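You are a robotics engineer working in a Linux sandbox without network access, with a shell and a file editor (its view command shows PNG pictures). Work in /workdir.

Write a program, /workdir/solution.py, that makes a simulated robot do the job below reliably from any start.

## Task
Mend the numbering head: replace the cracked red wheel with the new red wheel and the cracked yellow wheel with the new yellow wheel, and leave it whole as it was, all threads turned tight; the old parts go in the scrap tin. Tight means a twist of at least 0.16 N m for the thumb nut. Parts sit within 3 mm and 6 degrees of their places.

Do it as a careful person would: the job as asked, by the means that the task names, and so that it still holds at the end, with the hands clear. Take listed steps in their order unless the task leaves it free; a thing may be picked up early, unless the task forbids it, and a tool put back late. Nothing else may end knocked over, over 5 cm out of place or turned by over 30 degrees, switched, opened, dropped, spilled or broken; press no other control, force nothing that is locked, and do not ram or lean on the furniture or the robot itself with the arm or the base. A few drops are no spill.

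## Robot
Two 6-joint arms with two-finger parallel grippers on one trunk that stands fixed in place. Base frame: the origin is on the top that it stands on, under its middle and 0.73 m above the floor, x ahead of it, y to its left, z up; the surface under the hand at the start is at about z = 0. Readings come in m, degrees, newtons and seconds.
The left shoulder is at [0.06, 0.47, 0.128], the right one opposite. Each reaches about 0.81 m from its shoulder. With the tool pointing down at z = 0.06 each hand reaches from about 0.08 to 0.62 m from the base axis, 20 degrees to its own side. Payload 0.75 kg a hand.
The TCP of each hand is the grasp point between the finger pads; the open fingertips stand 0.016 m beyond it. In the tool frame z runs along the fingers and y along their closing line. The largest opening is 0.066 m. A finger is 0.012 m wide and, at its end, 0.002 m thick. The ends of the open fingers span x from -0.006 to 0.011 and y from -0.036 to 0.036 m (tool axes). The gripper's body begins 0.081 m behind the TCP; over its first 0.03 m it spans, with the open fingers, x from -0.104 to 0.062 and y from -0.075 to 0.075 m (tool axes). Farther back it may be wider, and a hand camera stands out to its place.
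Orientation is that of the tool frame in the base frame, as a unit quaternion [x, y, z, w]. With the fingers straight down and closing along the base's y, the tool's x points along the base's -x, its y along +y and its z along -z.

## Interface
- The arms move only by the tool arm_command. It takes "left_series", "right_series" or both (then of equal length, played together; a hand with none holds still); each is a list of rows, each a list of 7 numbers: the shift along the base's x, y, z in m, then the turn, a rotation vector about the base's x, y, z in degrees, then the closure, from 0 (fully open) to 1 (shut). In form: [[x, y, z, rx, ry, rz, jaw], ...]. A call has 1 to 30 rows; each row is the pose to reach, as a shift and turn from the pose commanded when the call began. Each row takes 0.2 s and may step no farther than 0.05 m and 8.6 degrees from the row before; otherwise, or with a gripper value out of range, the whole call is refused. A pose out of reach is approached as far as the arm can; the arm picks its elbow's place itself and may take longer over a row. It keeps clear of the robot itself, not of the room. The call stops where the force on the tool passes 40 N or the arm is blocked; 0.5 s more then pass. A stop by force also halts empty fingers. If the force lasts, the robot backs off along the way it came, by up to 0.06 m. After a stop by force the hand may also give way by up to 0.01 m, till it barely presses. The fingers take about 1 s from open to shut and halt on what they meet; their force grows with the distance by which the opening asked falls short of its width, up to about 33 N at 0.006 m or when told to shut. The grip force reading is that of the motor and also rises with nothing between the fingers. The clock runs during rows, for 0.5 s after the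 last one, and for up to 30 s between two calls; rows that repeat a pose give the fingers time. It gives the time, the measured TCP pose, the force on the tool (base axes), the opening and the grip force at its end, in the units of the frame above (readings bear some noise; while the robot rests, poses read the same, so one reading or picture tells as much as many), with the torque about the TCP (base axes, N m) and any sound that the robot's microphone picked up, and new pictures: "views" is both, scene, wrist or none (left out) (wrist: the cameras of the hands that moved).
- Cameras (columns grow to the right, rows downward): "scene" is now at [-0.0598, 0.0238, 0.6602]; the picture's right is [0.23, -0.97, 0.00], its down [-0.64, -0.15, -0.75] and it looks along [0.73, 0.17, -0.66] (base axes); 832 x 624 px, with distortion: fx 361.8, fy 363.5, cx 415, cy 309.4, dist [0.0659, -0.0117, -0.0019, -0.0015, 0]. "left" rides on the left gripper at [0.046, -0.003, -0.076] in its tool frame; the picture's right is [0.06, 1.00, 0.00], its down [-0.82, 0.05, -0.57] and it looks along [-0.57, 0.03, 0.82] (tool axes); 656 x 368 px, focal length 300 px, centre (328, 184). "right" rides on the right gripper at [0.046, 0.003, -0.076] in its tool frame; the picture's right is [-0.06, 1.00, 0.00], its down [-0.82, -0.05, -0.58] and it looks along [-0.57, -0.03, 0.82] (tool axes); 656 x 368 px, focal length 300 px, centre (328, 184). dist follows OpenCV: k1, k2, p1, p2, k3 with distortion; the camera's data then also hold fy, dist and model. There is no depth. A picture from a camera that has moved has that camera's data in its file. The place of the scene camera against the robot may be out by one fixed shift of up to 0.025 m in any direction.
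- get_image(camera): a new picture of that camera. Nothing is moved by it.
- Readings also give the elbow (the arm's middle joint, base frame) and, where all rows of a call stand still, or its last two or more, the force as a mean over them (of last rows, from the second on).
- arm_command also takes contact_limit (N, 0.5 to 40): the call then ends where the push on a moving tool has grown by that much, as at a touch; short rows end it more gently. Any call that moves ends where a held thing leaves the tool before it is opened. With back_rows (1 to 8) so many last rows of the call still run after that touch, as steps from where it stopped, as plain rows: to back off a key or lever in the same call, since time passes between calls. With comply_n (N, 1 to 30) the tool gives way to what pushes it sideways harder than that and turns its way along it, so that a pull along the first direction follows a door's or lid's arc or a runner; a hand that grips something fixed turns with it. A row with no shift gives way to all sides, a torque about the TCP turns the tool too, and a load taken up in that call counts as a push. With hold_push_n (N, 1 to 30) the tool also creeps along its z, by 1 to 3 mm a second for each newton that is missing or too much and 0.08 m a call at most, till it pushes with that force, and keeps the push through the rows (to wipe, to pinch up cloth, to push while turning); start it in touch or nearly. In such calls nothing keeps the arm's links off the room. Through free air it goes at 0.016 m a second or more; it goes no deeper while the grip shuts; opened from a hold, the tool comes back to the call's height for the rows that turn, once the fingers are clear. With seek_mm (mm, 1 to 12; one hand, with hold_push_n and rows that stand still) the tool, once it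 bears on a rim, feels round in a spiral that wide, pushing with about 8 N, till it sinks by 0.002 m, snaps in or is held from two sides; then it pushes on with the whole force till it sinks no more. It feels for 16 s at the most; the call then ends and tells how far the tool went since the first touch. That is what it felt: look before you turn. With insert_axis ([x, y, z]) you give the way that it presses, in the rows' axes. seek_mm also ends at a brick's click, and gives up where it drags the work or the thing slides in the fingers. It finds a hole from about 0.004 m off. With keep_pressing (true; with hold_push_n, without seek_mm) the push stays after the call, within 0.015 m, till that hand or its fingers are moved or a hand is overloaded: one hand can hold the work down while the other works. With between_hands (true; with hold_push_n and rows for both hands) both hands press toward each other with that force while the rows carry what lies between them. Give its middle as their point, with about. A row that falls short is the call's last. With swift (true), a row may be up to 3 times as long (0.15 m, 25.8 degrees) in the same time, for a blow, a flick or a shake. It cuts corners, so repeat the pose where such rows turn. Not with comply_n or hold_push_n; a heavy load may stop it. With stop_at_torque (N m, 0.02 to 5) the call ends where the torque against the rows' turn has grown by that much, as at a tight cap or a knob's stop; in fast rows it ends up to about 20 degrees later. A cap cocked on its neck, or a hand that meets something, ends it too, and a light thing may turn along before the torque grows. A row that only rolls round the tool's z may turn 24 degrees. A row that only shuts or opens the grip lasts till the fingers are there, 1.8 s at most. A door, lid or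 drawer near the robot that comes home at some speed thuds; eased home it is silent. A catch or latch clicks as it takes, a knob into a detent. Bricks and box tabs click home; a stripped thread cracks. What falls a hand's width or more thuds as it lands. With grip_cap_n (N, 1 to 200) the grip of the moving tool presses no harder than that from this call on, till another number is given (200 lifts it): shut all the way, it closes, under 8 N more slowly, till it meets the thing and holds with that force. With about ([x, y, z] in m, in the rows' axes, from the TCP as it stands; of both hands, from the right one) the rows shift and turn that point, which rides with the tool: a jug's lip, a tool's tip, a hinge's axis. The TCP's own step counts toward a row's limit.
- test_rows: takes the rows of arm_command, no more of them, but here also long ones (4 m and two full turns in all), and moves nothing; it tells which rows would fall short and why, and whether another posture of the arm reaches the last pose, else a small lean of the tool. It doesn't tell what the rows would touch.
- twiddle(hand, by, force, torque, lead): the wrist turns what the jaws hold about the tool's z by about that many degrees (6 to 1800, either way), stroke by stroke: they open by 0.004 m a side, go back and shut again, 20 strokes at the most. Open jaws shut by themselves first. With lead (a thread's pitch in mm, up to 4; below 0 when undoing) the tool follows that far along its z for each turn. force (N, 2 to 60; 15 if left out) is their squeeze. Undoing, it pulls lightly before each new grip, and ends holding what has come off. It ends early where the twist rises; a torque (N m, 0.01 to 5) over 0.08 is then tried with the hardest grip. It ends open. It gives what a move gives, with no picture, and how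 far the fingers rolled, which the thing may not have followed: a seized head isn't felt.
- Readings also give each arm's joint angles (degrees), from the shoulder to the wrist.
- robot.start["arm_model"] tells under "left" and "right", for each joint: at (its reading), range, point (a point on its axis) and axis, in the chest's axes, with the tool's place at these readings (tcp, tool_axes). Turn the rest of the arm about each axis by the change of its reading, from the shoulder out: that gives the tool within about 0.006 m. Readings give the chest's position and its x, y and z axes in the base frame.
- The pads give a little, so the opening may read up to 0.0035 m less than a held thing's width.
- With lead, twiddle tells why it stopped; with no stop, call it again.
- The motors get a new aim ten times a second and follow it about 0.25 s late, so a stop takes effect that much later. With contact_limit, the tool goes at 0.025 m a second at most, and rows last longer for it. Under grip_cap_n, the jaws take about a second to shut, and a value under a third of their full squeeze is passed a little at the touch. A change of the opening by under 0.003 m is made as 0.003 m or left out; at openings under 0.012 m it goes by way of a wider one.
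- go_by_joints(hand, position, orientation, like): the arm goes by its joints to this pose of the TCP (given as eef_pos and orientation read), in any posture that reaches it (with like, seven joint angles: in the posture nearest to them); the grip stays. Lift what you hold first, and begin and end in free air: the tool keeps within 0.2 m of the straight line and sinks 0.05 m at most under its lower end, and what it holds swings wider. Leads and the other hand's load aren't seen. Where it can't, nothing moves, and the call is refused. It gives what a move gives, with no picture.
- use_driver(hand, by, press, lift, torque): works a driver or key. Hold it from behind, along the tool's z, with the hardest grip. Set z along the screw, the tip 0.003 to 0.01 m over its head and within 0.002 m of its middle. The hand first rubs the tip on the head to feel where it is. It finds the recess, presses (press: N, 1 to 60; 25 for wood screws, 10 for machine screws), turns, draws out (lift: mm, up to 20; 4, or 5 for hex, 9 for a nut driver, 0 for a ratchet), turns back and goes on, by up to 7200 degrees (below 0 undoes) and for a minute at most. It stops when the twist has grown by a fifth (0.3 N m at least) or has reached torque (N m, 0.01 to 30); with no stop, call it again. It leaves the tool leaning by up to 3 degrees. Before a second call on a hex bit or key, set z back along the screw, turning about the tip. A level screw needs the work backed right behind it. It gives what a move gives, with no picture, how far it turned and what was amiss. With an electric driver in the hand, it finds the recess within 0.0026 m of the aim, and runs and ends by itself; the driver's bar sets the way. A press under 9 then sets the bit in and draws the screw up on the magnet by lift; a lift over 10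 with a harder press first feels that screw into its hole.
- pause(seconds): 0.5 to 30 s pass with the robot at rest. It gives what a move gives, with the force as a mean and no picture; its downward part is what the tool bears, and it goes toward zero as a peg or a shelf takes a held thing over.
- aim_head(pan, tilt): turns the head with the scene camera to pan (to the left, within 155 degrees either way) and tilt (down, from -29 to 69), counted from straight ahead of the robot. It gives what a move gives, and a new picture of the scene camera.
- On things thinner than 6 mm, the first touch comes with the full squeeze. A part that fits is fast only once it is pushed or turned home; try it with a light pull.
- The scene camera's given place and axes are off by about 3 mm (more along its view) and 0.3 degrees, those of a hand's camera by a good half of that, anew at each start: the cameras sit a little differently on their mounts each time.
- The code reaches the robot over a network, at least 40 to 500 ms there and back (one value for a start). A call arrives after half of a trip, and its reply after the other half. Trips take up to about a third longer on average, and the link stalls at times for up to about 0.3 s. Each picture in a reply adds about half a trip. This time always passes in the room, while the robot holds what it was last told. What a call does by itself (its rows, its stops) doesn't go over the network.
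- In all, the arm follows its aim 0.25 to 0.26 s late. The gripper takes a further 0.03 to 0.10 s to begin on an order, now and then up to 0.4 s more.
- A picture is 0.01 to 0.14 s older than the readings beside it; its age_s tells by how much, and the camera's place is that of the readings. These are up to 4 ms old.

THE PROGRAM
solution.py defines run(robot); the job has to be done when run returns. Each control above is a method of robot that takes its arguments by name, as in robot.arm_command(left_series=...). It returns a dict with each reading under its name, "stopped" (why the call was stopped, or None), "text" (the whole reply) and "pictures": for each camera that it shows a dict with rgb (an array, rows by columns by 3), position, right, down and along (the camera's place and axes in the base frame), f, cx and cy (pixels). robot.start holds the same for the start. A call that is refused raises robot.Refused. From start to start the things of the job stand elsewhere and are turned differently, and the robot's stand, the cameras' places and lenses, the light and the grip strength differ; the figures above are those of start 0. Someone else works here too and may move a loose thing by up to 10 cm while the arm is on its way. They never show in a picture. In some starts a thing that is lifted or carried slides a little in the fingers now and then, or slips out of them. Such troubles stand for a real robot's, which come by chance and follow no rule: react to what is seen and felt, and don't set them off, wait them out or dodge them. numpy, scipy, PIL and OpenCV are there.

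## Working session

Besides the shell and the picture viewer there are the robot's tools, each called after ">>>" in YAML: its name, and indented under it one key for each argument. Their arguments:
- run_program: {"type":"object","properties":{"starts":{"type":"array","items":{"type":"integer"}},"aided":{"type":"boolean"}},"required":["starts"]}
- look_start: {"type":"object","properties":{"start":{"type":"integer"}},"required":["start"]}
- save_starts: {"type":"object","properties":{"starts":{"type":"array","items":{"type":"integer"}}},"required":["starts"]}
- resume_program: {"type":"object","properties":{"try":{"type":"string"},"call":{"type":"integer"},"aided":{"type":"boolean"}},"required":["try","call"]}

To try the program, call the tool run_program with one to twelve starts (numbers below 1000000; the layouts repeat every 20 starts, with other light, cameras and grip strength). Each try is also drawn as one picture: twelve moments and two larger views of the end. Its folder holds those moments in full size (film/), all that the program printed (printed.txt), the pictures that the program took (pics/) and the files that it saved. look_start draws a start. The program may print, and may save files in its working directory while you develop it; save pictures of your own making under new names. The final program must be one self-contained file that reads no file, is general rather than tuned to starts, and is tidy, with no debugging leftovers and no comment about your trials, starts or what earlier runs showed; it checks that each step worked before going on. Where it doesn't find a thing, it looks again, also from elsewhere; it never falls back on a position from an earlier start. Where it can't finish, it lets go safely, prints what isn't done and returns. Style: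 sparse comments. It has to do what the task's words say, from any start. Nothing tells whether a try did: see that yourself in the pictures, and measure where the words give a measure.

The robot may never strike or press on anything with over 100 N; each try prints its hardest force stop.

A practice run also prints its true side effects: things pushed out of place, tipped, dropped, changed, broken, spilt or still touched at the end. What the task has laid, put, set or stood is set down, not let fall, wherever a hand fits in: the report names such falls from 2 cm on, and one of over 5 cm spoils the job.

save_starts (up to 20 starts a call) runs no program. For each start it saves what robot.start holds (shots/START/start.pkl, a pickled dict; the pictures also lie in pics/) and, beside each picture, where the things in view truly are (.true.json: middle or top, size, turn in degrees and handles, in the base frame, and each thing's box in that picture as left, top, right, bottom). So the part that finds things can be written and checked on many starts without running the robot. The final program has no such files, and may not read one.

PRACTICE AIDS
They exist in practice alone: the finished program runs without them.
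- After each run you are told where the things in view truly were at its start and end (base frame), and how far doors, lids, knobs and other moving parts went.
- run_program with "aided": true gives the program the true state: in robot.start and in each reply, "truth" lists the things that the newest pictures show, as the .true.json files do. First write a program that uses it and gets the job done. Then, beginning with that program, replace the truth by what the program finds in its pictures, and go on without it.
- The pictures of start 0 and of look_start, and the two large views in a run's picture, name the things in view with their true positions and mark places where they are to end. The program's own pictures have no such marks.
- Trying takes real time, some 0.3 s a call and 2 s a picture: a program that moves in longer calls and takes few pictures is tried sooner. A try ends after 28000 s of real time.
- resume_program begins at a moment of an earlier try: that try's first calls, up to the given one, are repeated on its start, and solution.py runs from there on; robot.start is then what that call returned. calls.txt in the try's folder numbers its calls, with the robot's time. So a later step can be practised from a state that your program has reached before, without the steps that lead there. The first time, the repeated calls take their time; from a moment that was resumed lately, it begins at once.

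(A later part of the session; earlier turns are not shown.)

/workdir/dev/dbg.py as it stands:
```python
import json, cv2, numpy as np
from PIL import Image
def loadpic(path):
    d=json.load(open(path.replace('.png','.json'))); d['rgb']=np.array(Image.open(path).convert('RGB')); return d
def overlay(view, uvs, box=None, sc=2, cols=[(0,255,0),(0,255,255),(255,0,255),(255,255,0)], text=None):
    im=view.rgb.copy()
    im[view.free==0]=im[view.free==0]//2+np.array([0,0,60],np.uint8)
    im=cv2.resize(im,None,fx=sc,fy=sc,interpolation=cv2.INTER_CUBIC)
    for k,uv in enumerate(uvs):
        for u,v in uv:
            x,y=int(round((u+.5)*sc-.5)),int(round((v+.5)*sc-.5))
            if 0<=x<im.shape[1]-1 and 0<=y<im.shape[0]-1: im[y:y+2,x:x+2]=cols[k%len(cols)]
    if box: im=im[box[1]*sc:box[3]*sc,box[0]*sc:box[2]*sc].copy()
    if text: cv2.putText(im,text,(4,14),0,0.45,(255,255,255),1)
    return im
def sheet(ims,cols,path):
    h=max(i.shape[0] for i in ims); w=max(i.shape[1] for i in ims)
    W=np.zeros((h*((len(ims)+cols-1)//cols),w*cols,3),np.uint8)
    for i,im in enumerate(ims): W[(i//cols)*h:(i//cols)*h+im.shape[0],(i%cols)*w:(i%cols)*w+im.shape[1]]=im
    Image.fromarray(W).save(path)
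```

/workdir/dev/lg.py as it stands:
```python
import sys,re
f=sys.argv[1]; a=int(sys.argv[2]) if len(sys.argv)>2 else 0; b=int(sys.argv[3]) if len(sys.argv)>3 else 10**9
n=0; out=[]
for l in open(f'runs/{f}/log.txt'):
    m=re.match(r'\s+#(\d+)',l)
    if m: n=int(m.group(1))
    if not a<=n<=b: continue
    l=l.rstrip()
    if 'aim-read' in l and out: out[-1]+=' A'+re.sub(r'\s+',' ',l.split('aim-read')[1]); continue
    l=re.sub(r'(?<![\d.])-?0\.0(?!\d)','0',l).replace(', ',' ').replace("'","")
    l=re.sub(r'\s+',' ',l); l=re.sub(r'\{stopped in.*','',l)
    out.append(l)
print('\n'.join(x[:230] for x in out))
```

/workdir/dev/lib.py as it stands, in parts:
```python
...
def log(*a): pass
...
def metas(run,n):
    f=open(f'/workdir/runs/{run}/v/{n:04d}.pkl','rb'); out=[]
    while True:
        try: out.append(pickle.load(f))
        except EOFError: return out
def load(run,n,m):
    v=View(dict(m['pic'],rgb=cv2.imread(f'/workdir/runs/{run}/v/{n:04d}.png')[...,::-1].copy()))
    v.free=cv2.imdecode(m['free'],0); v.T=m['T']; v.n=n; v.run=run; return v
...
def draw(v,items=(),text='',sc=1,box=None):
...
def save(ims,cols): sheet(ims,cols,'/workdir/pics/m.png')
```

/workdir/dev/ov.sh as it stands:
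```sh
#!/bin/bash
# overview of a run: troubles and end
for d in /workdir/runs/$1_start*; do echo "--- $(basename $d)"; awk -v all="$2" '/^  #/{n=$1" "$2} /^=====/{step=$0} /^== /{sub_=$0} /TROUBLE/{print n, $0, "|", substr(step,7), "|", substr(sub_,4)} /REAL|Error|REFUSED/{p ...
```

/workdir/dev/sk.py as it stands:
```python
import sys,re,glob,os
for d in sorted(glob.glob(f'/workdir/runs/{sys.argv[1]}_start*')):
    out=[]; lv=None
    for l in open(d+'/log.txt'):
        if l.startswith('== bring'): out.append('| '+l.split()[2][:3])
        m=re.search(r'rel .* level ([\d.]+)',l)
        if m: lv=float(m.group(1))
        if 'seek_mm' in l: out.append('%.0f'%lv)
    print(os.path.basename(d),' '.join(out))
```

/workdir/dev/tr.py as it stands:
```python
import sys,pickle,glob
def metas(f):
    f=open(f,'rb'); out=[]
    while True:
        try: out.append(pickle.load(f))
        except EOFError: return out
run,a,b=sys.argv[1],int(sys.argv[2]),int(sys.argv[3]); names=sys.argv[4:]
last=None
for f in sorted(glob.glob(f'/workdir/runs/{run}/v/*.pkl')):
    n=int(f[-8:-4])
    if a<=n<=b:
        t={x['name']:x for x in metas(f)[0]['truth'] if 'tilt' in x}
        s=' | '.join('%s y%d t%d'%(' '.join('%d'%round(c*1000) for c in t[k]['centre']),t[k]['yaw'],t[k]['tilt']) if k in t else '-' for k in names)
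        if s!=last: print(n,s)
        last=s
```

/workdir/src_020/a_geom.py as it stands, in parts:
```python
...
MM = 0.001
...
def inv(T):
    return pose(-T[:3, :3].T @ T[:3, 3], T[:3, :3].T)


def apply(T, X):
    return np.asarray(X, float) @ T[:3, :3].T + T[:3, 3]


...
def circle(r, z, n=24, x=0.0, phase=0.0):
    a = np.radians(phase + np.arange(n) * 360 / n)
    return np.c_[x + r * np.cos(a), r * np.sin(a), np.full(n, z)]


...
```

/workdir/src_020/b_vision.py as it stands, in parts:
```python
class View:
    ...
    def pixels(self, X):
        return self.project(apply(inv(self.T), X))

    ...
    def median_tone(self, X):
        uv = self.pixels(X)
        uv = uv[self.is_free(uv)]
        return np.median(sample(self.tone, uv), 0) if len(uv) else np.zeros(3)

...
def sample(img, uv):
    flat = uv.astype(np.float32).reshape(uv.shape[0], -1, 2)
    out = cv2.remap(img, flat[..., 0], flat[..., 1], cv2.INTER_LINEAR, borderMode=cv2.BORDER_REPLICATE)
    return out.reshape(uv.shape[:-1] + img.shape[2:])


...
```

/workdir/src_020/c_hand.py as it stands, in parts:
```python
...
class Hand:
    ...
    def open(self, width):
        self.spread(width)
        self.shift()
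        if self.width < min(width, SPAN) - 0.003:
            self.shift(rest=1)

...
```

```bash
cd /workdir; cp -r src src_020; dev/ov.sh 020; python dev/sk.py 020; cat runs/020*/printed.txt; for k in 26 2 10; do python dev/tr.py 020_start$k 0 999 "library seal press" | grep -v ' -$' | awk '!s[$2 $3 $5]++' ; echo; done; grep -h mount runs/020*/log.txt
```

```text
--- 020_start0
#145 197 TROUBLE the cracked yellow wheel slipped from the fingers | take off the cracked yellow wheel | put aside cracked yellow wheel
#541 697 REAL 1723.785 CPU 20.814 10:46:06
--- 020_start10
#634 991 REAL 2491.958 CPU 21.015 10:58:58
--- 020_start12
#588 677 REAL 1705.156 CPU 21.704 10:46:40
--- 020_start13
#152 235 TROUBLE the end plate slipped from the fingers | take off the end plate | put aside end plate
#519 757 TROUBLE the fingers missed the thumb nut | tighten the thumb nut | grasp thumb nut left 90
#635 966 REAL 2300.561 CPU 22.577 10:55:44
--- 020_start14
#553 688 REAL 1782.524 CPU 19.311 10:48:00
--- 020_start15
#304 349 TROUBLE the blue wheel slipped from the fingers | put on the blue wheel | bring blue wheel
#323 369 TROUBLE the head is not where it was | put on the blue wheel | bring blue wheel
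#452 509 TROUBLE the thumb nut slipped from the fingers | tighten the thumb nut | bring thumb nut
#566 654 REAL 1627.909 CPU 22.095 10:46:18
--- 020_start17
#321 365 TROUBLE the cracked red wheel is not where it was | scrap the cracked red wheel | grasp cracked red wheel right 162
#388 430 TROUBLE the cracked red wheel cannot be gripped as needed | scrap the cracked red wheel | put aside cracked red wheel
#452 493 TROUBLE the cracked red wheel cannot be gripped as needed | scrap the cracked red wheel | put aside cracked red wheel
#517 557 TROUBLE the cracked red wheel cannot be gripped as needed | scrap the cracked red wheel | put aside cracked red wheel
#579 620 TROUBLE the cracked red wheel cannot be gripped as needed | scrap the cracked red wheel | put aside cracked red wheel
#762 819 TROUBLE the thumb nut slipped from the fingers | tighten the thumb nut | bring thumb nut
#911 1019 REAL 2355.752 CPU 31.033 10:58:16
--- 020_start18
#342 391 TROUBLE the red wheel cannot be gripped as needed | put on the red wheel | put aside red wheel
#409 458 TROUBLE the red wheel cannot be gripped as needed | put on the red wheel | put aside red wheel
#763 856 REAL 1935.551 CPU 25.684 10:50:31
--- 020_start19
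#167 240 TROUBLE the cracked yellow wheel is not where it was | scrap the cracked yellow wheel | grasp cracked yellow wheel right 54
#528 725 REAL 1635.076 CPU 19.87 10:46:25
--- 020_start2
#614 889 REAL 2226.342 CPU 20.918 10:56:16
--- 020_start26
#345 392 TROUBLE the yellow wheel is nowhere to be seen | put on the yellow wheel | bring blue wheel
#540 640 REAL 1702.849 CPU 19.888 10:46:42
--- 020_start7
#587 764 REAL 2235.434 CPU 19.245 10:54:39
020_start0 | red 106 | blu 97 | yel 85 | end 107 | thu
020_start10 | red 94 | blu 96 | yel 96 | end | thu 106 105
020_start12 | red | blu | yel | end | thu 107
020_start13 | whi 104 | red 108 97 | blu 96 | yel 98 85 | end | thu 108
020_start14 | red 105 94 | blu 96 | yel 96 | end | thu
020_start15 | red | blu | blu | blu | yel 106 95 | end | thu | thu
020_start17 | red 105 94 | blu 96 84 | yel 95 | end | thu | thu 106
020_start18 | red 94 | blu | yel 95 | end 107 96 | thu
020_start19 | red 96 84 | blu | yel | end | thu
020_start2 | red 106 95 | blu | yel 108 | end | thu 106
020_start26 | red | blu 96 | yel 107 96 | end 95 | thu
020_start7 | red 105 | blu 96 95 | yel 95 | end 107 | thu 105
3 338 650 45 y-91 t0
350 332 667 45 y-99 t0

3 276 530 44 y-88 t0

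3 263 528 44 y-89 t0

mount left [-2.56  0.22  2.19] 0.89
mount right [-1.03 -1.65  2.11] 0.701
mount right [ 0.01  0.   -0.07] 0.771
  #533 688 L ('26r', [0.0, 0.0, 0.0, 9.4, -9.8, -155.2]) > p [348.8, 21.4, 123.7] z [2.3, -3.9] y-170.6 F [0.5, -1.3, 4.5] T-0.28 w24.8/33 {'hold_push_n': 7, 'stop_at_torque': 0.12} stopped in row 20 (left hand): the torque grew by the amount asked; the commanded pose is now the measured one 
mount left [ 1.16  0.61 -0.34] 0.883
mount right [-1.55  1.88  2.01] 0.815
  #626 980 L ('27r', [0.0, 0.0, 0.0, 8.4, 6.4, -155.9]) > p [310.9, 72.7, 118.2] z [3.7, 1.8] y94.1 F [1.9, -1.1, 1.7] T0.01 w24.7/32 {'hold_push_n': 7, 'stop_at_torque': 0.12} stopped in row 3 (left hand): the torque grew by the amount asked; the commanded pose is now the measured one 
mount left [ 1.52  0.05 -2.63] 0.796
mount right [ 0.52 -0.43 -0.73] 0.689
mount right [ 0.04  0.06 -0.12] 0.685
mount right [-0.13 -0.08  0.16] 0.614
mount right [-0.    0.11 -0.65] 0.654
  #580 668 L ('26r', [0.0, 0.0, 0.0, 11.2, 1.7, -155.4]) > p [333.1, 121.4, 123.8] z [4.1, 0.6] y-179.5 F [-0.5, -0.3, -1.0] T-0.19 w26.6/33 {'hold_push_n': 7, 'stop_at_torque': 0.12} stopped in row 23 (left hand): the torque grew by the amount asked; the commanded pose is now the measured one 
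mount left [-4.14  1.29  2.3 ] 0.77
mount right [-1.13  0.19  0.82] 0.856
  #626 954 L ('27r', [0.0, 0.0, 0.0, 6.4, 7.2, -156.0]) > p [318.9, 156.8, 121.6] z [3.0, 2.0] y81.2 F [-0.7, 0.5, 0.3] T-0.25 w24.4/33 {'hold_push_n': 7, 'stop_at_torque': 0.12} stopped in row 6 (left hand): the torque grew by the amount asked; the commanded pose is now the measured one 
mount left [-1.01  2.71  0.84] 0.773
mount right [-1.62  2.6   0.22] 0.78
  #543 677 L ('27r', [0.0, 0.0, 0.0, -4.8, 0.7, -156.0]) > p [311.9, 93.2, 119.3] z [-1.2, 1.4] y148.7 F [0.6, 0.2, 4.2] T-0.07 w25.5/33 {'hold_push_n': 7, 'stop_at_torque': 0.12} stopped in row 27 (left hand): the torque grew by the amount asked; the commanded pose is now the measured one 
mount left [-0.38  1.77 -3.26] 0.792
mount right [-0.77 -1.17 -0.08] 0.847
  #550 638 L ('26r', [0.0, 0.0, 0.0, 4.6, 7.0, -155.6]) > p [318.3, 170.6, 112.4] z [1.6, 3.1] y-122.2 F [0.6, 0.9, 3.4] T-0.19 w24.9/33 {'hold_push_n': 7, 'stop_at_torque': 0.12} stopped in row 14 (left hand): the torque grew by the amount asked; the commanded pose is now the measured one 
mount left [ 1.4   0.6  -0.98] 0.824
mount right [ 0.12 -1.2   0.28] 0.79
  #880 987 L ('26r', [0.0, 0.0, 0.0, 10.3, -1.6, -155.3]) > p [324.4, 64.6, 120.7] z [2.4, -0.8] y-129.4 F [1.0, -0.2, 3.9] T-0.26 w25.8/33 {'hold_push_n': 7, 'stop_at_torque': 0.12} stopped in row 13 (left hand): the torque grew by the amount asked; the commanded pose is now the measured one 
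  #903 1011 L ('27r', [0.0, 0.0, 0.0, 17.1, -1.3, -155.4]) > p [324.3, 64.4, 124.3] z [4.6, 0.5] y96.7 F [0.4, -0.2, -0.2] T-0.25 w24.7/33 {'hold_push_n': 7, 'stop_at_torque': 0.12} stopped in row 3 (left hand): the torque grew by the amount asked; the commanded pose is now the measured one 
mount left [-1.78 -0.35  2.23] 0.701
mount left [ 0.11 -0.08  0.57] 0.747
mount right [ 1.98  0.17 -2.81] 0.906
  #753 846 L ('26r', [0.0, 0.0, 0.0, 8.1, -10.9, -155.2]) > p [305.8, 9.8, 125.1] z [2.3, -4.7] y-108.0 F [-0.1, 0.3, 0.3] T-0.07 w25.3/33 {'hold_push_n': 7, 'stop_at_torque': 0.12} stopped in row 9 (left hand): the torque grew by the amount asked; the commanded pose is now the measured one 
mount left [ 0.16 -0.26 -0.26] 0.872
mount right [ 1.3  -0.94  0.02] 0.8
  #520 715 L ('26r', [0.0, 0.0, 0.0, 0.8, -8.7, -155.4]) > p [350.6, 112.6, 117.1] z [0.0, -4.1] y-175.8 F [0.7, -1.8, 0.3] T-0.07 w24.6/33 {'hold_push_n': 7, 'stop_at_torque': 0.12} stopped in row 22 (left hand): the torque grew by the amount asked; the commanded pose is now the measured one 
mount left [-0.11  1.59 -0.02] 0.859
mount right [-2.5  -1.38  1.86] 0.733
  #600 871 L ('26r', [0.0, 0.0, 0.0, -6.6, -5.0, -155.4]) > p [323.1, 68.9, 121.1] z [-1.7, -2.7] y77.7 F [1.1, -0.9, 4.7] T-0.20 w23.7/33 {'hold_push_n': 7, 'stop_at_torque': 0.12} stopped in row 5 (left hand): the torque grew by the amount asked; the commanded pose is now the measured one 
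mount left [ 3.2  1.1 -0.1] 0.766
mount right [ 0.61 -1.88  0.08] 0.824
  #523 623 L ('26r', [0.0, 0.0, 0.0, -7.5, -13.0, -154.9]) > p [343.5, 192.7, 121.8] z [-1.9, -4.8] y105.6 F [-1.3, 1.4, 2.6] T-0.17 w25.4/33 {'hold_push_n': 7, 'stop_at_torque': 0.12} stopped in row 3 (left hand): the torque grew by the amount asked; the commanded pose is now the measured one 
mount left [ 0.77  1.67 -1.99] 0.786
  #553 727 L ('26r', [0.0, 0.0, 0.0, 0.6, -1.0, -156.0]) > p [344.3, 199.4, 118.7] z [0.5, 0.8] y-8.9 F [-0.1, 0.2, 3.8] T-0.20 w24.8/33 {'hold_push_n': 7, 'stop_at_torque': 0.12} stopped in row 21 (left hand): the torque grew by the amount asked; the commanded pose is now the measured one 
  #577 753 L ('26r', [0.0, 0.0, 0.0, -3.6, -4.2, -155.5]) > p [344.6, 199.0, 119.7] z [-1.4, -0.2] y109.6 F [0.8, 0.3, 0.3] T-0.32 w23.8/33 {'hold_push_n': 7, 'stop_at_torque': 0.12} stopped in row 2 (left hand): the torque grew by the amount asked; the commanded pose is now the measured one 
```

```bash
cd /workdir && python dev/tr.py 020_start26 0 999 "library seal press" "yellow wheel" | tail -22 | head -14; python dev/lg.py 020_start26 14 18 | grep -v "^ #"; python dev/lg.py 020_start26 305 356 | cut -c1-130
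```

```text
3 338 650 45 y-91 t0 | 358 442 14 y65 t0
7 - | 358 442 14 y65 t0
15 338 650 45 y-91 t0 | 358 442 14 y65 t0
18 - | 358 442 14 y65 t0
257 338 650 45 y-91 t0 | 358 442 14 y65 t0
262 - | 358 442 14 y65 t0
320 338 650 45 y-91 t0 | 358 442 14 y65 t0
350 332 667 45 y-99 t0 | 358 442 14 y65 t0
367 - | 263 176 158 y-96 t6
371 - | 350 192 132 y-98 t2
386 - | 348 193 82 y-99 t0
394 332 667 45 y-99 t0 | 348 193 82 y-99 t0
399 - | 348 193 82 y-99 t0
416 - | 348 193 81 y-99 t0
 places red wheel [(0.73 [359.5 329.1]) (0.22 [492.2 -110.9]) (0.17 [488.7 4.3]) (0.16 [492.2 -72.5])]
 places yellow wheel [(0.73 [356.0 440.9]) (0.19 [335.0 643.4]) (0.16 [418.8 528.2]) (0.16 [244.2 528.2])]
 places tin [(0.54 [401.4 -6.2]) (0.4 [397.9 -27.1]) (0.38 [272.2 -86.5]) (0.37 [251.2 -65.5]) (0.36 [401.4 -65.5])]
 see 15 tin q0.78 [399.7 -6.2 8.2 0.1 -0.1 89.3]
===== take off the thumb nut
== grasp thumb nut left -110.679
 see 18 head q0.76 [348.8 193.2 7.9 0 0.1 -89.5]
 head [348.8 193.5 7.9 0 0 -89.5] skew [ 4.75 1.25 -0. ]
 see 18 thumb nut q0.81 [349.3 193.1 101.9 0.1 -0.1 -90.1]
 on shaft thumb nut 97.779 0.354 0.648
 #305 340 L (1r [-0.6 2.3 -7.0 0.4 0.1 0]) > p [343.0 188.8 150.7] z [-2.0 -4.4] y-112.9 F [0.8 -0.2 0.8] T0.01 w38.7/25 A [ 0.81 
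 held [-1.1 0.1 -18.9 0.1 0 17.9] loose q0.76 [-1.5 0.2 -18.5 1.3 -0.5 18.3]
 see 306 held blue wheel q0.74 [343.6 189.7 131.8 -0.2 0.4 -95.0]
 #307 341 L (1r [-0.1 1.0 -13.3 0.3 0.1 -0.5]) > p [343.4 189.7 135.9] z [-2.1 -3.9] y-113.4 F [0.7 -0.6 0.5] T0.01 w38.7/26 A [ 0
 #308 342 L (1r [-0.3 0.2 -4.0 -0.1 0 -0.1]) > p [342.7 190.1 132.3] z [-2.0 -3.9] y-113.2 F [-0.6 -0.5 1.6] T0.01 w38.7/25 A [ 0.
 rel [-0.1 -0.2 104.2 0.1 -0.2 0.3] level 108.511 seat 58.0
 #309 343 L (1r [0.1 -0.1 -4.0 -0.1 0.1 -0.2]) > p [342.1 190.5 127.9] z [-2.3 -4.0] y-113.8 F [0.7 -1.5 0.4] T0.04 w38.7/26 A [ 1
 rel [-0.4 -0.9 99.8 0 0.1 -0.3] level 103.925 seat 58.0
 #310 344 L (1r [0 0 -4.0 0 0 0.1]) > p [342.7 190.3 124.6] z [-2.4 -4.0] y-113.8 F [-0.2 -0.8 0.6] T0.04 w38.7/26 A [ 0.9 5.94 -1
 rel [-0.3 -0.3 96.5 0 0.2 -0.3] level 100.487 seat 58.0
 #311 345 L (1r [0 0 -4.0 0 -0.1 0.1]) > p [342.7 190.6 120.5] z [-2.3 -4.2] y-113.8 F [-0.8 0.4 -0.7] T-0.02 w38.7/26 A [ 0.9 5.6
 rel [-0.5 -0.3 92.4 -0.2 0.1 -0.3] level 96.217 seat 58.0
 #312 345 L (1r [0 0 -4.0 0.1 0 0.1]) > p [342.8 190.5 120.0] z [-2.3 -4.2] y-113.8 F [-3.8 1.3 7.1] T-0.01 w38.7/25 A [ 0.8 5.74 
 rel [-0.4 -0.2 91.9 -0.2 0.1 -0.3] level 95.696 seat 58.0
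 #313 358 L (4r [0 0 0 0 0 0]) > p [343.3 190.2 83.5] z [-2.0 -4.0] y-113.8 F [-1.7 -0.6 5.8] T0.00 w38.7/25 {hold_push_n: 6 seek_
 #314 359 L (1r [0 0 -2.0 0 0.1 0.1]) > p [343.3 190.1 83.5] z [-1.9 -4.1] y-113.8 F [-1.9 0.6 5.6] T0.02 w38.7/26 A [ 0. 0.1 -2. 
 rel [-0.1 0.5 55.4 0 -0.4 -0.3] level 57.705 seat 58.0
 #315 360 L (1r [0 0 0 0 0 0]) > p [343.4 190.2 82.3] z [-1.9 -4.1] y-113.8 F [-0.1 -0.4 1.5] T0.00 w57.7/0 A [-0.1 0. -0.8] [0.05
 #316 361 L (2r [0 0 43.0 0 0 0]) > p [342.7 191.2 114.6] z [-2.9 -3.3] y-114.3 F [-0.3 0.4 -1.6] T0.00 w57.7/0 A [ 0.6 -1. 9.9] [
 see 317 head q0.75 [343.2 189.8 8.6 0.2 0.7 -96.0]
 head [343.6 191.0 8.6 0 0 -96.0] skew [ 4.77 1.46 -0.01]
 see 317 blue wheel q0.69 [343.8 191.2 64.8 0.3 -0.1 -96.6]
 on shaft blue wheel 58.497 -0.639 0.263
TRUTH [(blue wheel [0.348 0.193 0.069] -99.0 0) (service block [0.347 0.194 0.058] -98.0 0)]
===== put on the yellow wheel
 #318 362 L (3r [0 0 67.0 0 0 0]) > p [344.8 189.4 184.0] z [-3.2 -3.1] y-114.3 F [0.2 -0.3 -0.3] T-0.03 w65.7/0 A [-1.5 0.8 7.51]
 #319 364 L (7r [4.8 275.7 -10.4 0.6 1.7 38.9]) > p [352.7 464.1 182.4] z [-0.9 -4.5] y-74.5 F [1.6 0.4 -0.5] T0.02 w65.7/0 A [-4.
 places yellow wheel [(0.18 [362.2 435.9]) (0.09 [464.9 506.5]) (0.04 [472.3 536.2]) (0.04 [445.1 534.9])]
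 see 320 yellow wheel q0.83 [358.2 439.5 8.1 0.4 0.4 -5.0]
 #321 366 L (3r [-72.7 6.1 87.6 -0.3 -2.2 1.4]) > p [279.6 467.8 266.9] z [1.1 -5.1] y-73.7 F [0 0.3 0.1] T-0.02 w65.7/0 A [-4.16 
 places yellow wheel [(0.74 [352.5 440.8]) (0.73 [401.4 -37.5]) (0.25 [272.2 304.6]) (0.19 [331.5 643.3])]
 #323 368 L (3r [68.0 -2.5 -93.3 0.4 -0.8 -5.1]) > p [343.2 470.9 182.7] z [2.5 -4.5] y-77.9 F [0.5 0 0.5] T0.01 w65.7/0 A [ 0.29 
 places yellow wheel [(0.19 [357.5 445.8]) (0.08 [465.5 507.3]) (0.04 [473.0 536.2]) (0.03 [447.9 536.2])]
 see 324 yellow wheel q0.83 [358.4 439.7 8.1 -0.2 0.3 -4.9]
 #325 370 L (5r [-29.1 190.2 -9.1 -1.3 3.6 32.1]) > p [316.4 652.8 166.0] z [1.0 -5.3] y-46.5 F [-2.1 -2.6 -0.4] T0.01 w66.0/1 A [
 places yellow wheel [(0.13 [344.2 647.9]) (0.12 [252.2 522.6]) (0.07 [398.2 558.2]) (0.06 [317.8 547.9])]
 #327 372 L (3r [0 0 0 0.9 -5.9 -65.0]) > p [318.2 645.7 166.9] z [1.1 -7.4] y-111.5 F [-0.8 -8.2 2.2] T0.23 w65.4/0 A [-3.86 13.9
 #328 374 L (8r [-18.0 -285.0 6.7 4.3 -2.8 0.1]) > p [292.4 375.2 175.9] z [3.2 -1.4] y-112.0 F [-2.0 0.4 0.3] T-0.04 w65.7/0 A [ 
 places yellow wheel [(0.14 [273.3 300.8]) (0.02 [210.0 343.8]) (0.02 [210.0 372.9]) (0.02 [211.3 247.6])]
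 #330 376 L (4r [147.2 -16.8 -2.3 -3.6 3.8 1.9]) > p [440.1 355.5 169.0] z [-0.1 -4.6] y-109.6 F [-2.1 0.7 -0.7] T0.01 w65.7/0 A [
 places yellow wheel [(0.04 [469.8 337.3]) (0.02 [499.2 372.5]) (0.02 [500.4 220.9]) (0.02 [471.0 213.8])]
 #332 378 L (5r [-131.7 -142.9 4.6 -0.4 -2.9 -33.1]) > p [311.1 212.2 173.4] z [-0.6 -5.0] y-142.3 F [1.4 -1.6 -0.4] T0.05 w65.7/0
 places yellow wheel [(0.13 [270.3 308.7]) (0.03 [244.9 316.0]) (0.02 [211.1 81.4]) (0.02 [211.1 117.7])]
 #334 379 L (4r [134.5 0.9 0.2 0.9 2.5 8.8]) > p [444.0 217.0 175.6] z [-2.0 -4.3] y-133.8 F [-1.7 1.0 0] T-0.01 w65.7/0 A [ 2.3 -
 places yellow wheel [(0.05 [468.5 114.9]) (0.03 [496.3 213.1]) (0.03 [497.6 159.8]) (0.03 [468.5 196.1])]
 #336 381 L (6r [-134.4 -151.6 -2.0 -1.3 -2.8 -27.7]) > p [311.7 65.9 169.6] z [-1.8 -4.8] y-161.3 F [-1.9 2.2 -0.2] T-0.01 w65.7/
 places yellow wheel [(0.15 [400.6 -40.5]) (0.04 [376.7 -15.4]) (0.04 [376.7 -57.2]) (0.03 [208.2 -8.2])]
 #338 383 L (4r [136.2 0.8 4.0 -2.0 -0.6 9.3]) > p [449.6 63.0 172.1] z [-0.4 -6.7] y-152.8 F [-2.8 3.0 -1.4] T-0.01 w65.7/0 A [-1
 places yellow wheel [(0.8 [398.4 -42.9]) (0.04 [470.0 32.3]) (0.04 [468.8 -23.8]) (0.04 [470.0 2.4])]
 #340 386 L (12r [-169.6 407.2 97.9 3.4 6.4 45.8]) > p [286.4 467.4 277.5] z [-1.4 -4.2] y-106.5 F [2.7 -0.1 1.2] T0.03 w65.7/0 A 
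 #341 387 R go_by_joints > p [279.4 -468.5 283.0] z [-0.5 0] y-62.9 F [-1.6 0.9 -1.5] T0.01 w66.0/0
mount right [ 0.61 -1.88 0.08] 0.824
 #343 390 R (11r [-21.1 387.5 -109.4 0.2 -0.5 59.6]) > p [259.8 -88.6 171.8] z [-0.1 -0.1] y-4.2 F [-1.6 -2.2 -1.6] T0.01 w66.0/0 
 places yellow wheel [(0.85 [403.8 -37.6]) (0.13 [325.8 -147.4]) (0.11 [393.2 -149.8]) (0.09 [236.1 -143.9])]
 #345 392 R (4r [140.0 12.1 1.8 0.1 -0.1 -15.7]) > p [398.9 -68.3 168.7] z [0 -0.5] y-18.6 F [-2.8 -3.7 -1.6] T0.01 w66.0/0 A [ 1.
 places yellow wheel [(0.9 [403.1 -36.4]) (0.12 [437.5 -149.0]) (0.1 [455.3 -159.7]) (0.1 [409.1 -151.4])]
TROUBLE the yellow wheel is nowhere to be seen
===== put on the yellow wheel
 #347 393 R (1r [0 0 0 0 0 0]) > p [399.2 -67.8 169.0] z [0 -0.5] y-18.8 F [-2.8 -3.9 -1.5] T0.02 w66.0/0 A [ 1.43 -1.32 12.52] [ 
===== put on the yellow wheel
 #348 396 R (11r [-119.2 -402.0 101.0 0.5 -0.2 -49.8]) > p [284.9 -468.3 278.4] z [1.3 0.1] y-69.0 F [1.5 0.4 -0.1] T0.00 w66.0/0 
 #349 397 L (4r [78.7 -3.2 -103.9 -0.6 -3.2 -4.7]) > p [359.3 464.9 175.2] z [1.9 -4.5] y-110.5 F [1.2 -0.6 1.6] T0.01 w65.7/0 A [
 places yellow wheel [(0.64 [358.4 439.7]) (0.03 [468.1 455.3]) (0.02 [248.7 385.4]) (0.02 [468.1 428.8])]
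 see 350 yellow wheel q0.82 [357.8 439.3 8.2 0.4 0.5 -4.8]
 #351 399 L (3r [-1.5 64.4 -1.6 -0.8 2.2 20.4]) > p [352.6 529.6 170.6] z [0.7 -5.2] y-91.5 F [-3.0 -0.3 -0.3] T-0.07 w65.7/0 A [ 
 #352 400 L (3r [5.2 -0.3 -87.4 0.8 -1.5 1.5]) > p [360.5 529.9 88.5] z [2.9 -4.4] y-89.5 F [0.3 -0.3 0.7] T-0.01 w65.7/0 A [ 0.51
 see 353 yellow wheel q0.80 [363.7 441.7 6.9 0.7 -0.1 67.3]
 digits 0.824 0.196
 grip -162 room 0.032
== grasp yellow wheel left -162
 #354 402 L (4r [0 0 93.1 0 0 0]) > p [360.8 529.0 173.2] z [1.6 -5.0] y-89.6 F [0.2 0 -1.7] T-0.05 w57.7/0 A [0.21 4.17 2.55] [ 1
 #355 403 L (3r [-2.9 -89.6 0.4 0.8 -1.1 -5.1]) > p [360.4 444.1 179.1] z [3.0 -3.9] y-94.5 F [1.3 -0.9 0.2] T-0.01 w57.7/0 A [-2.
 #356 404 L (4r [-2.1 -4.0 -96.3 -0.8 1.7 -0.2]) > p [358.3 439.3 88.8] z [2.3 -4.5] y-94.2 F [0.5 0.1 0.8] T0.02 w57.7/0 A [-2.36
 see 357 yellow wheel q0.80 [358.0 440.8 8.6 0.7 -0.4 67.9]
 crack 0
```

```bash
cd /workdir && python - <<'E'
exec(open('dev/lib.py').read())
ims=[]
for run,n in (('020_start26',320),('020_start26',350),('020_start26',326),('020_start15',323)):
    im=cv2.imread(f'/workdir/runs/{run}/v/{n:04d}.png')
    if im is None: print('none',n); continue
    m=metas(run,n)[-1]; v=load(run,n,m)
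    print(n,v.median_tone(apply(m['W'],circle(16,11.5,14)*MM*m['s'])), sample(v.rgb,v.pixels(apply(m['W'],circle(16,11.5,4)*MM*m['s']))).tolist())
    ims.append(draw(v,[m['uv']],str(n)) if run[-1]=='5' else v.rgb.copy())
save(ims,2)
E
ls runs/020_start26/pics | head -3; python dev/lg.py 020_start15 318 330 | grep -v "^ #"
```

```text
320 [5.26 0.11 0.97] [[255, 234, 77], [254, 237, 84], [255, 240, 87], [255, 237, 80]]
350 [5.24 0.19 0.94] [[255, 217, 75], [253, 222, 83], [254, 222, 83], [254, 221, 78]]
none 326
none 323
000_left.json
000_left.png
000_right.json
 see 319 blue wheel q0.82 [231.4 158.3 1.9 0 0.5 -93.5]
 see 321 blue wheel q0.78 [230.6 158.2 1.8 0.8 0.5 -93.6]
 taken [0.6 0 -20.8 -0.2 0 -18.0]
== bring blue wheel
 held [0.8 -0.1 -20.5 -0.2 0 -17.9] loose q0.74 [0.8 -0.1 -20.5 -0.3 0.6 -18.1]
 see 324 held blue wheel q0.74 [229.2 157.7 2.0 0.2 0.1 -93.3]
 see 324 head q0.79 [320.7 161.1 0.2 -0.4 0.9 -95.5]
TROUBLE the head is not where it was
===== put on the blue wheel
== put aside blue wheel
 held [0.9 -0.1 -20.8 -0.3 0 -18.3] loose q0.75 [0.9 -0.2 -20.8 -0.3 1.0 -18.6]
 see 328 held blue wheel q0.74 [464.1 348.3 148.7 -2.3 2.4 -63.1]
 bare 328 0 0.684[ WARN:0@0.357] global loadsave.cpp:275 findDecoder imread_('/workdir/runs/020_start26/v/0326.png'): can't open/read file: check file path/integrity
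[ WARN:0@0.357] global loadsave.cpp:275 findDecoder imread_('/workdir/runs/020_start15/v/0323.png'): can't open/read file: check file path/integrity
```

View /workdir/pics/m.png

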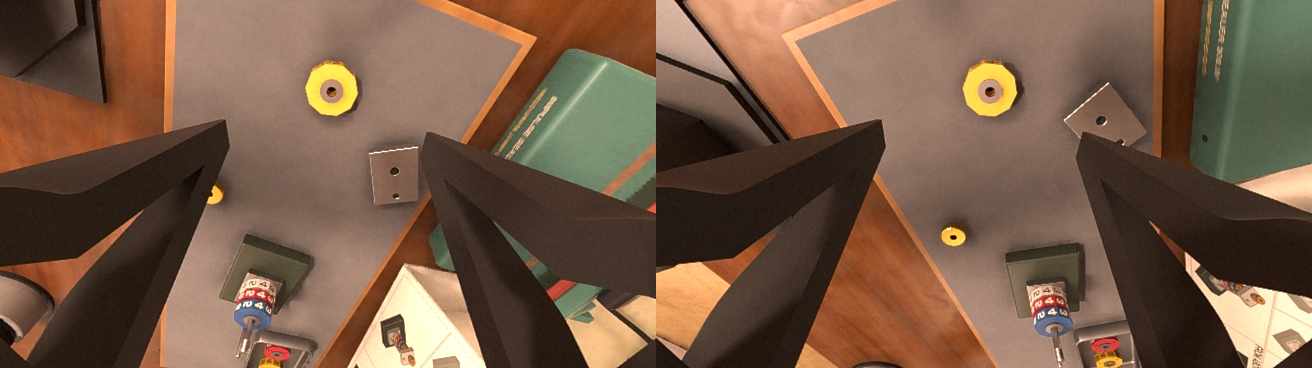

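```bash
cd /workdir && python dev/lg.py 020_start17 300 372 | grep -v "^ #" | grep -vE "held|crack |bare" | cut -c1-140; echo; python dev/lg.py 020_start18 270 345 | grep -v "^ #" | grep -vE "held|crack |bare" | cut -c1-140;  python dev/tr.py 020_start18 270 345 "red wheel"
```

```text
 taken [-0.1 0 -19.4 0.2 0 -126.0]
== put aside cracked red wheel
 down -1.823 [276.0 -142.8 6.2 -0.2 -0.5 -171.1]
 places cracked red wheel [(0.91 [284.6 -146.5]) (0.07 [203.9 -212.5]) (0.06 [192.9 -162.4]) (0.05 [194.1 -191.7])]
 see 315 cracked red wheel q0.82 [286.6 -147.4 9.1 -11.3 5.8 8.8]
 grip 162 room 0.041
== grasp cracked red wheel right 162
 see 319 cracked red wheel q0.84 [280.0 -145.7 7.1 -5.5 2.6 -171.3]
 see 322 cracked red wheel q0.11 [291.4 -146.9 9.5 -0.1 0.2 173.7]
TROUBLE the cracked red wheel is not where it was
===== scrap the cracked red wheel
===== scrap the cracked red wheel
 places cracked red wheel [(0.8 [263.1 -58.7]) (0.05 [195.4 -244.8]) (0.05 [195.4 -266.6]) (0.04 [199.1 -221.8])]
 see 326 cracked red wheel q0.76 [263.5 -58.9 7.0 -0.9 -0.9 2.8]
 places cracked red wheel [(0.91 [263.5 -56.5]) (0.06 [190.4 -155.9]) (0.06 [190.4 -178.7]) (0.04 [189.2 -126.0])]
 see 328 cracked red wheel q0.81 [265.2 -57.0 8.6 -9.6 4.5 1.5]
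 grip 162 room 0.025
== grasp cracked red wheel right 162
 see 331 cracked red wheel q0.84 [259.7 -55.1 6.3 -5.2 4.3 -177.5]
 see 335 cracked red wheel q0.76 [256.6 -53.4 5.2 -2.9 1.5 -177.0]
 taken [-0.1 0 -19.4 0 0 -162.0]
== put aside cracked red wheel
 down -2.701 [276.3 -143.2 5.4 -0.3 -0.2 168.1]
 places cracked red wheel [(0.91 [284.8 -146.8]) (0.08 [192.8 -192.8]) (0.07 [202.5 -213.4]) (0.07 [195.3 -241.2])]
 see 350 cracked red wheel q0.83 [286.3 -148.0 9.6 -9.4 7.4 22.5]
 grip 162 room 0.028
== grasp cracked red wheel right 162
 see 353 cracked red wheel q0.84 [280.3 -146.1 7.3 -5.5 3.4 167.6]
 see 356 cracked red wheel q0.79 [277.6 -144.1 5.9 -3.0 1.9 167.9]
 taken [0.2 0 -19.7 -0.1 0 -162.0]
== put aside cracked red wheel
 down -2.539 [277.0 -143.5 5.5 -0.4 0 168.0]
 places cracked red wheel [(0.91 [285.4 -147.1]) (0.09 [193.9 -200.1]) (0.06 [195.1 -239.8]) (0.06 [193.9 -178.4])]
 see 371 cracked red wheel q0.83 [287.7 -147.4 9.9 -14.4 2.8 23.4]
 grip -162 room 0.045
== grasp cracked red wheel right -162

 down -2.303 [369.3 -162.0 14.4 0 0 -173.8]
 places cracked red wheel [(0.93 [372.9 -163.2]) (0.06 [350.7 -183.0]) (0.05 [347.2 -148.0]) (0.04 [393.9 -143.3])]
 see 274 cracked red wheel q0.82 [372.9 -163.3 15.1 -1.1 -1.1 -173.8]
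 see 274 tin q0.68 [373.9 -187.4 13.9 0.2 -0.7 96.0]
 tin score 0.765
TRUTH [(cracked red wheel [0.369 -0.164 0.021] -177.0 0) (scrap tin [0.369 -0.185 0.021] -87.0 0)]
===== check the stripped head
 see 277 head q0.74 [305.4 11.4 14.3 -0.5 0.4 -83.7]
 head [304.5 12.2 14.3 0 0 -83.7] skew [-1.08 1.64 0.01]
 see 277 white wheel q0.70 [305.0 12.1 45.1 -0.3 0.2 -83.5]
 on shaft white wheel 31.89 0.185 0.512
===== put on the red wheel
 places red wheel [(0.88 [376.4 199.6]) (0.12 [442.2 133.8]) (0.12 [430.5 239.5]) (0.1 [427.0 203.1])]
 see 279 red wheel q0.80 [379.7 198.1 11.9 -10.3 5.0 1.3]
 grip -18 room 0.051
== grasp red wheel left -18
 see 282 red wheel q0.78 [377.2 196.7 13.1 -1.5 0.6 2.1]
 see 284 red wheel q0.73 [377.3 196.5 12.0 -0.9 1.3 1.9]
 taken [1.1 0 -18.1 -0.2 0 18.0]
== put aside red wheel
 down -2.775 [378.0 140.7 11.6 0.2 -0.5 2.8]
 places red wheel [(0.88 [376.8 141.9]) (0.12 [440.9 126.5]) (0.11 [449.2 47.0]) (0.11 [448.0 87.3])]
 see 299 red wheel q0.80 [379.9 141.6 12.4 -9.8 5.1 2.8]
 grip -18 room 0.035
== grasp red wheel left -18
 see 302 red wheel q0.75 [378.9 140.8 11.7 -5.8 3.1 2.6]
 see 304 red wheel q0.73 [377.8 140.8 11.8 -1.3 0.9 3.1]
 taken [0.9 0 -17.5 -0.3 0 18.0]
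== put aside red wheel
 down -2.453 [379.6 136.5 11.9 -0.1 0.1 2.5]
 places red wheel [(0.89 [379.6 137.7]) (0.13 [441.4 124.6]) (0.1 [449.7 45.1]) (0.1 [449.7 86.6])]
 see 322 red wheel q0.81 [382.2 137.2 13.6 -10.4 6.5 2.0]
 grip -18 room 0.033
== grasp red wheel left -18
 see 325 red wheel q0.76 [381.1 136.3 11.7 -5.4 3.0 2.3]
 see 327 red wheel q0.72 [379.9 136.8 12.2 -0.6 1.2 2.4]
 taken [1.7 0 -16.1 -0.6 0 18.0]
== put aside red wheel
 down -2.406 [377.3 140.5 12.1 -0.2 -0.2 2.3]
TROUBLE the red wheel cannot be gripped as needed
===== put on the red wheel
===== put on the red wheel
 places red wheel [(0.91 [377.3 141.7]) (0.13 [440.6 128.8]) (0.11 [449.9 45.6]) (0.1 [446.4 77.2])]
 see 346 red wheel q0.81 [380.1 140.5 13.4 -11.9 7.4 1.6]
 grip -18 room 0.035
== grasp red wheel left -18
274 378 199 17 y35 t0
290 401 223 168 y35 t0
299 378 144 17 y36 t0
313 405 222 175 y36 t2
322 380 140 17 y36 t0
336 403 223 176 y35 t2
```

```bash
cd /workdir && python - <<'E'
exec(open('dev/lib.py').read())
import re
ims=[]
L=[('020_start18',279),('020_start18',302),('020_start17',371),('020_start26',353)]
for run in ('020_start18','020_start17'):
    t=open(f'runs/{run}/log.txt').read()
    L+=[(run,int(x)) for x in re.findall(r'see (\d+) .*\n  digits',t)[:1]]
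for run,n in L:
    m=metas(run,n)[-1]; v=load(run,n,m)
    c=v.pixels(apply(m['W'],[0,0,0.006])); r=300*0.028/(inv(v.T)@m['W'])[2,3]; sc=220/r
    im=draw(v,[m['uv']],str(n),sc,[c[0]-r,c[1]-r,c[0]+r,c[1]+r]); ims.append(cv2.resize(im,(440,440)))
save(ims,3)
E
```

```text
(no output)
```

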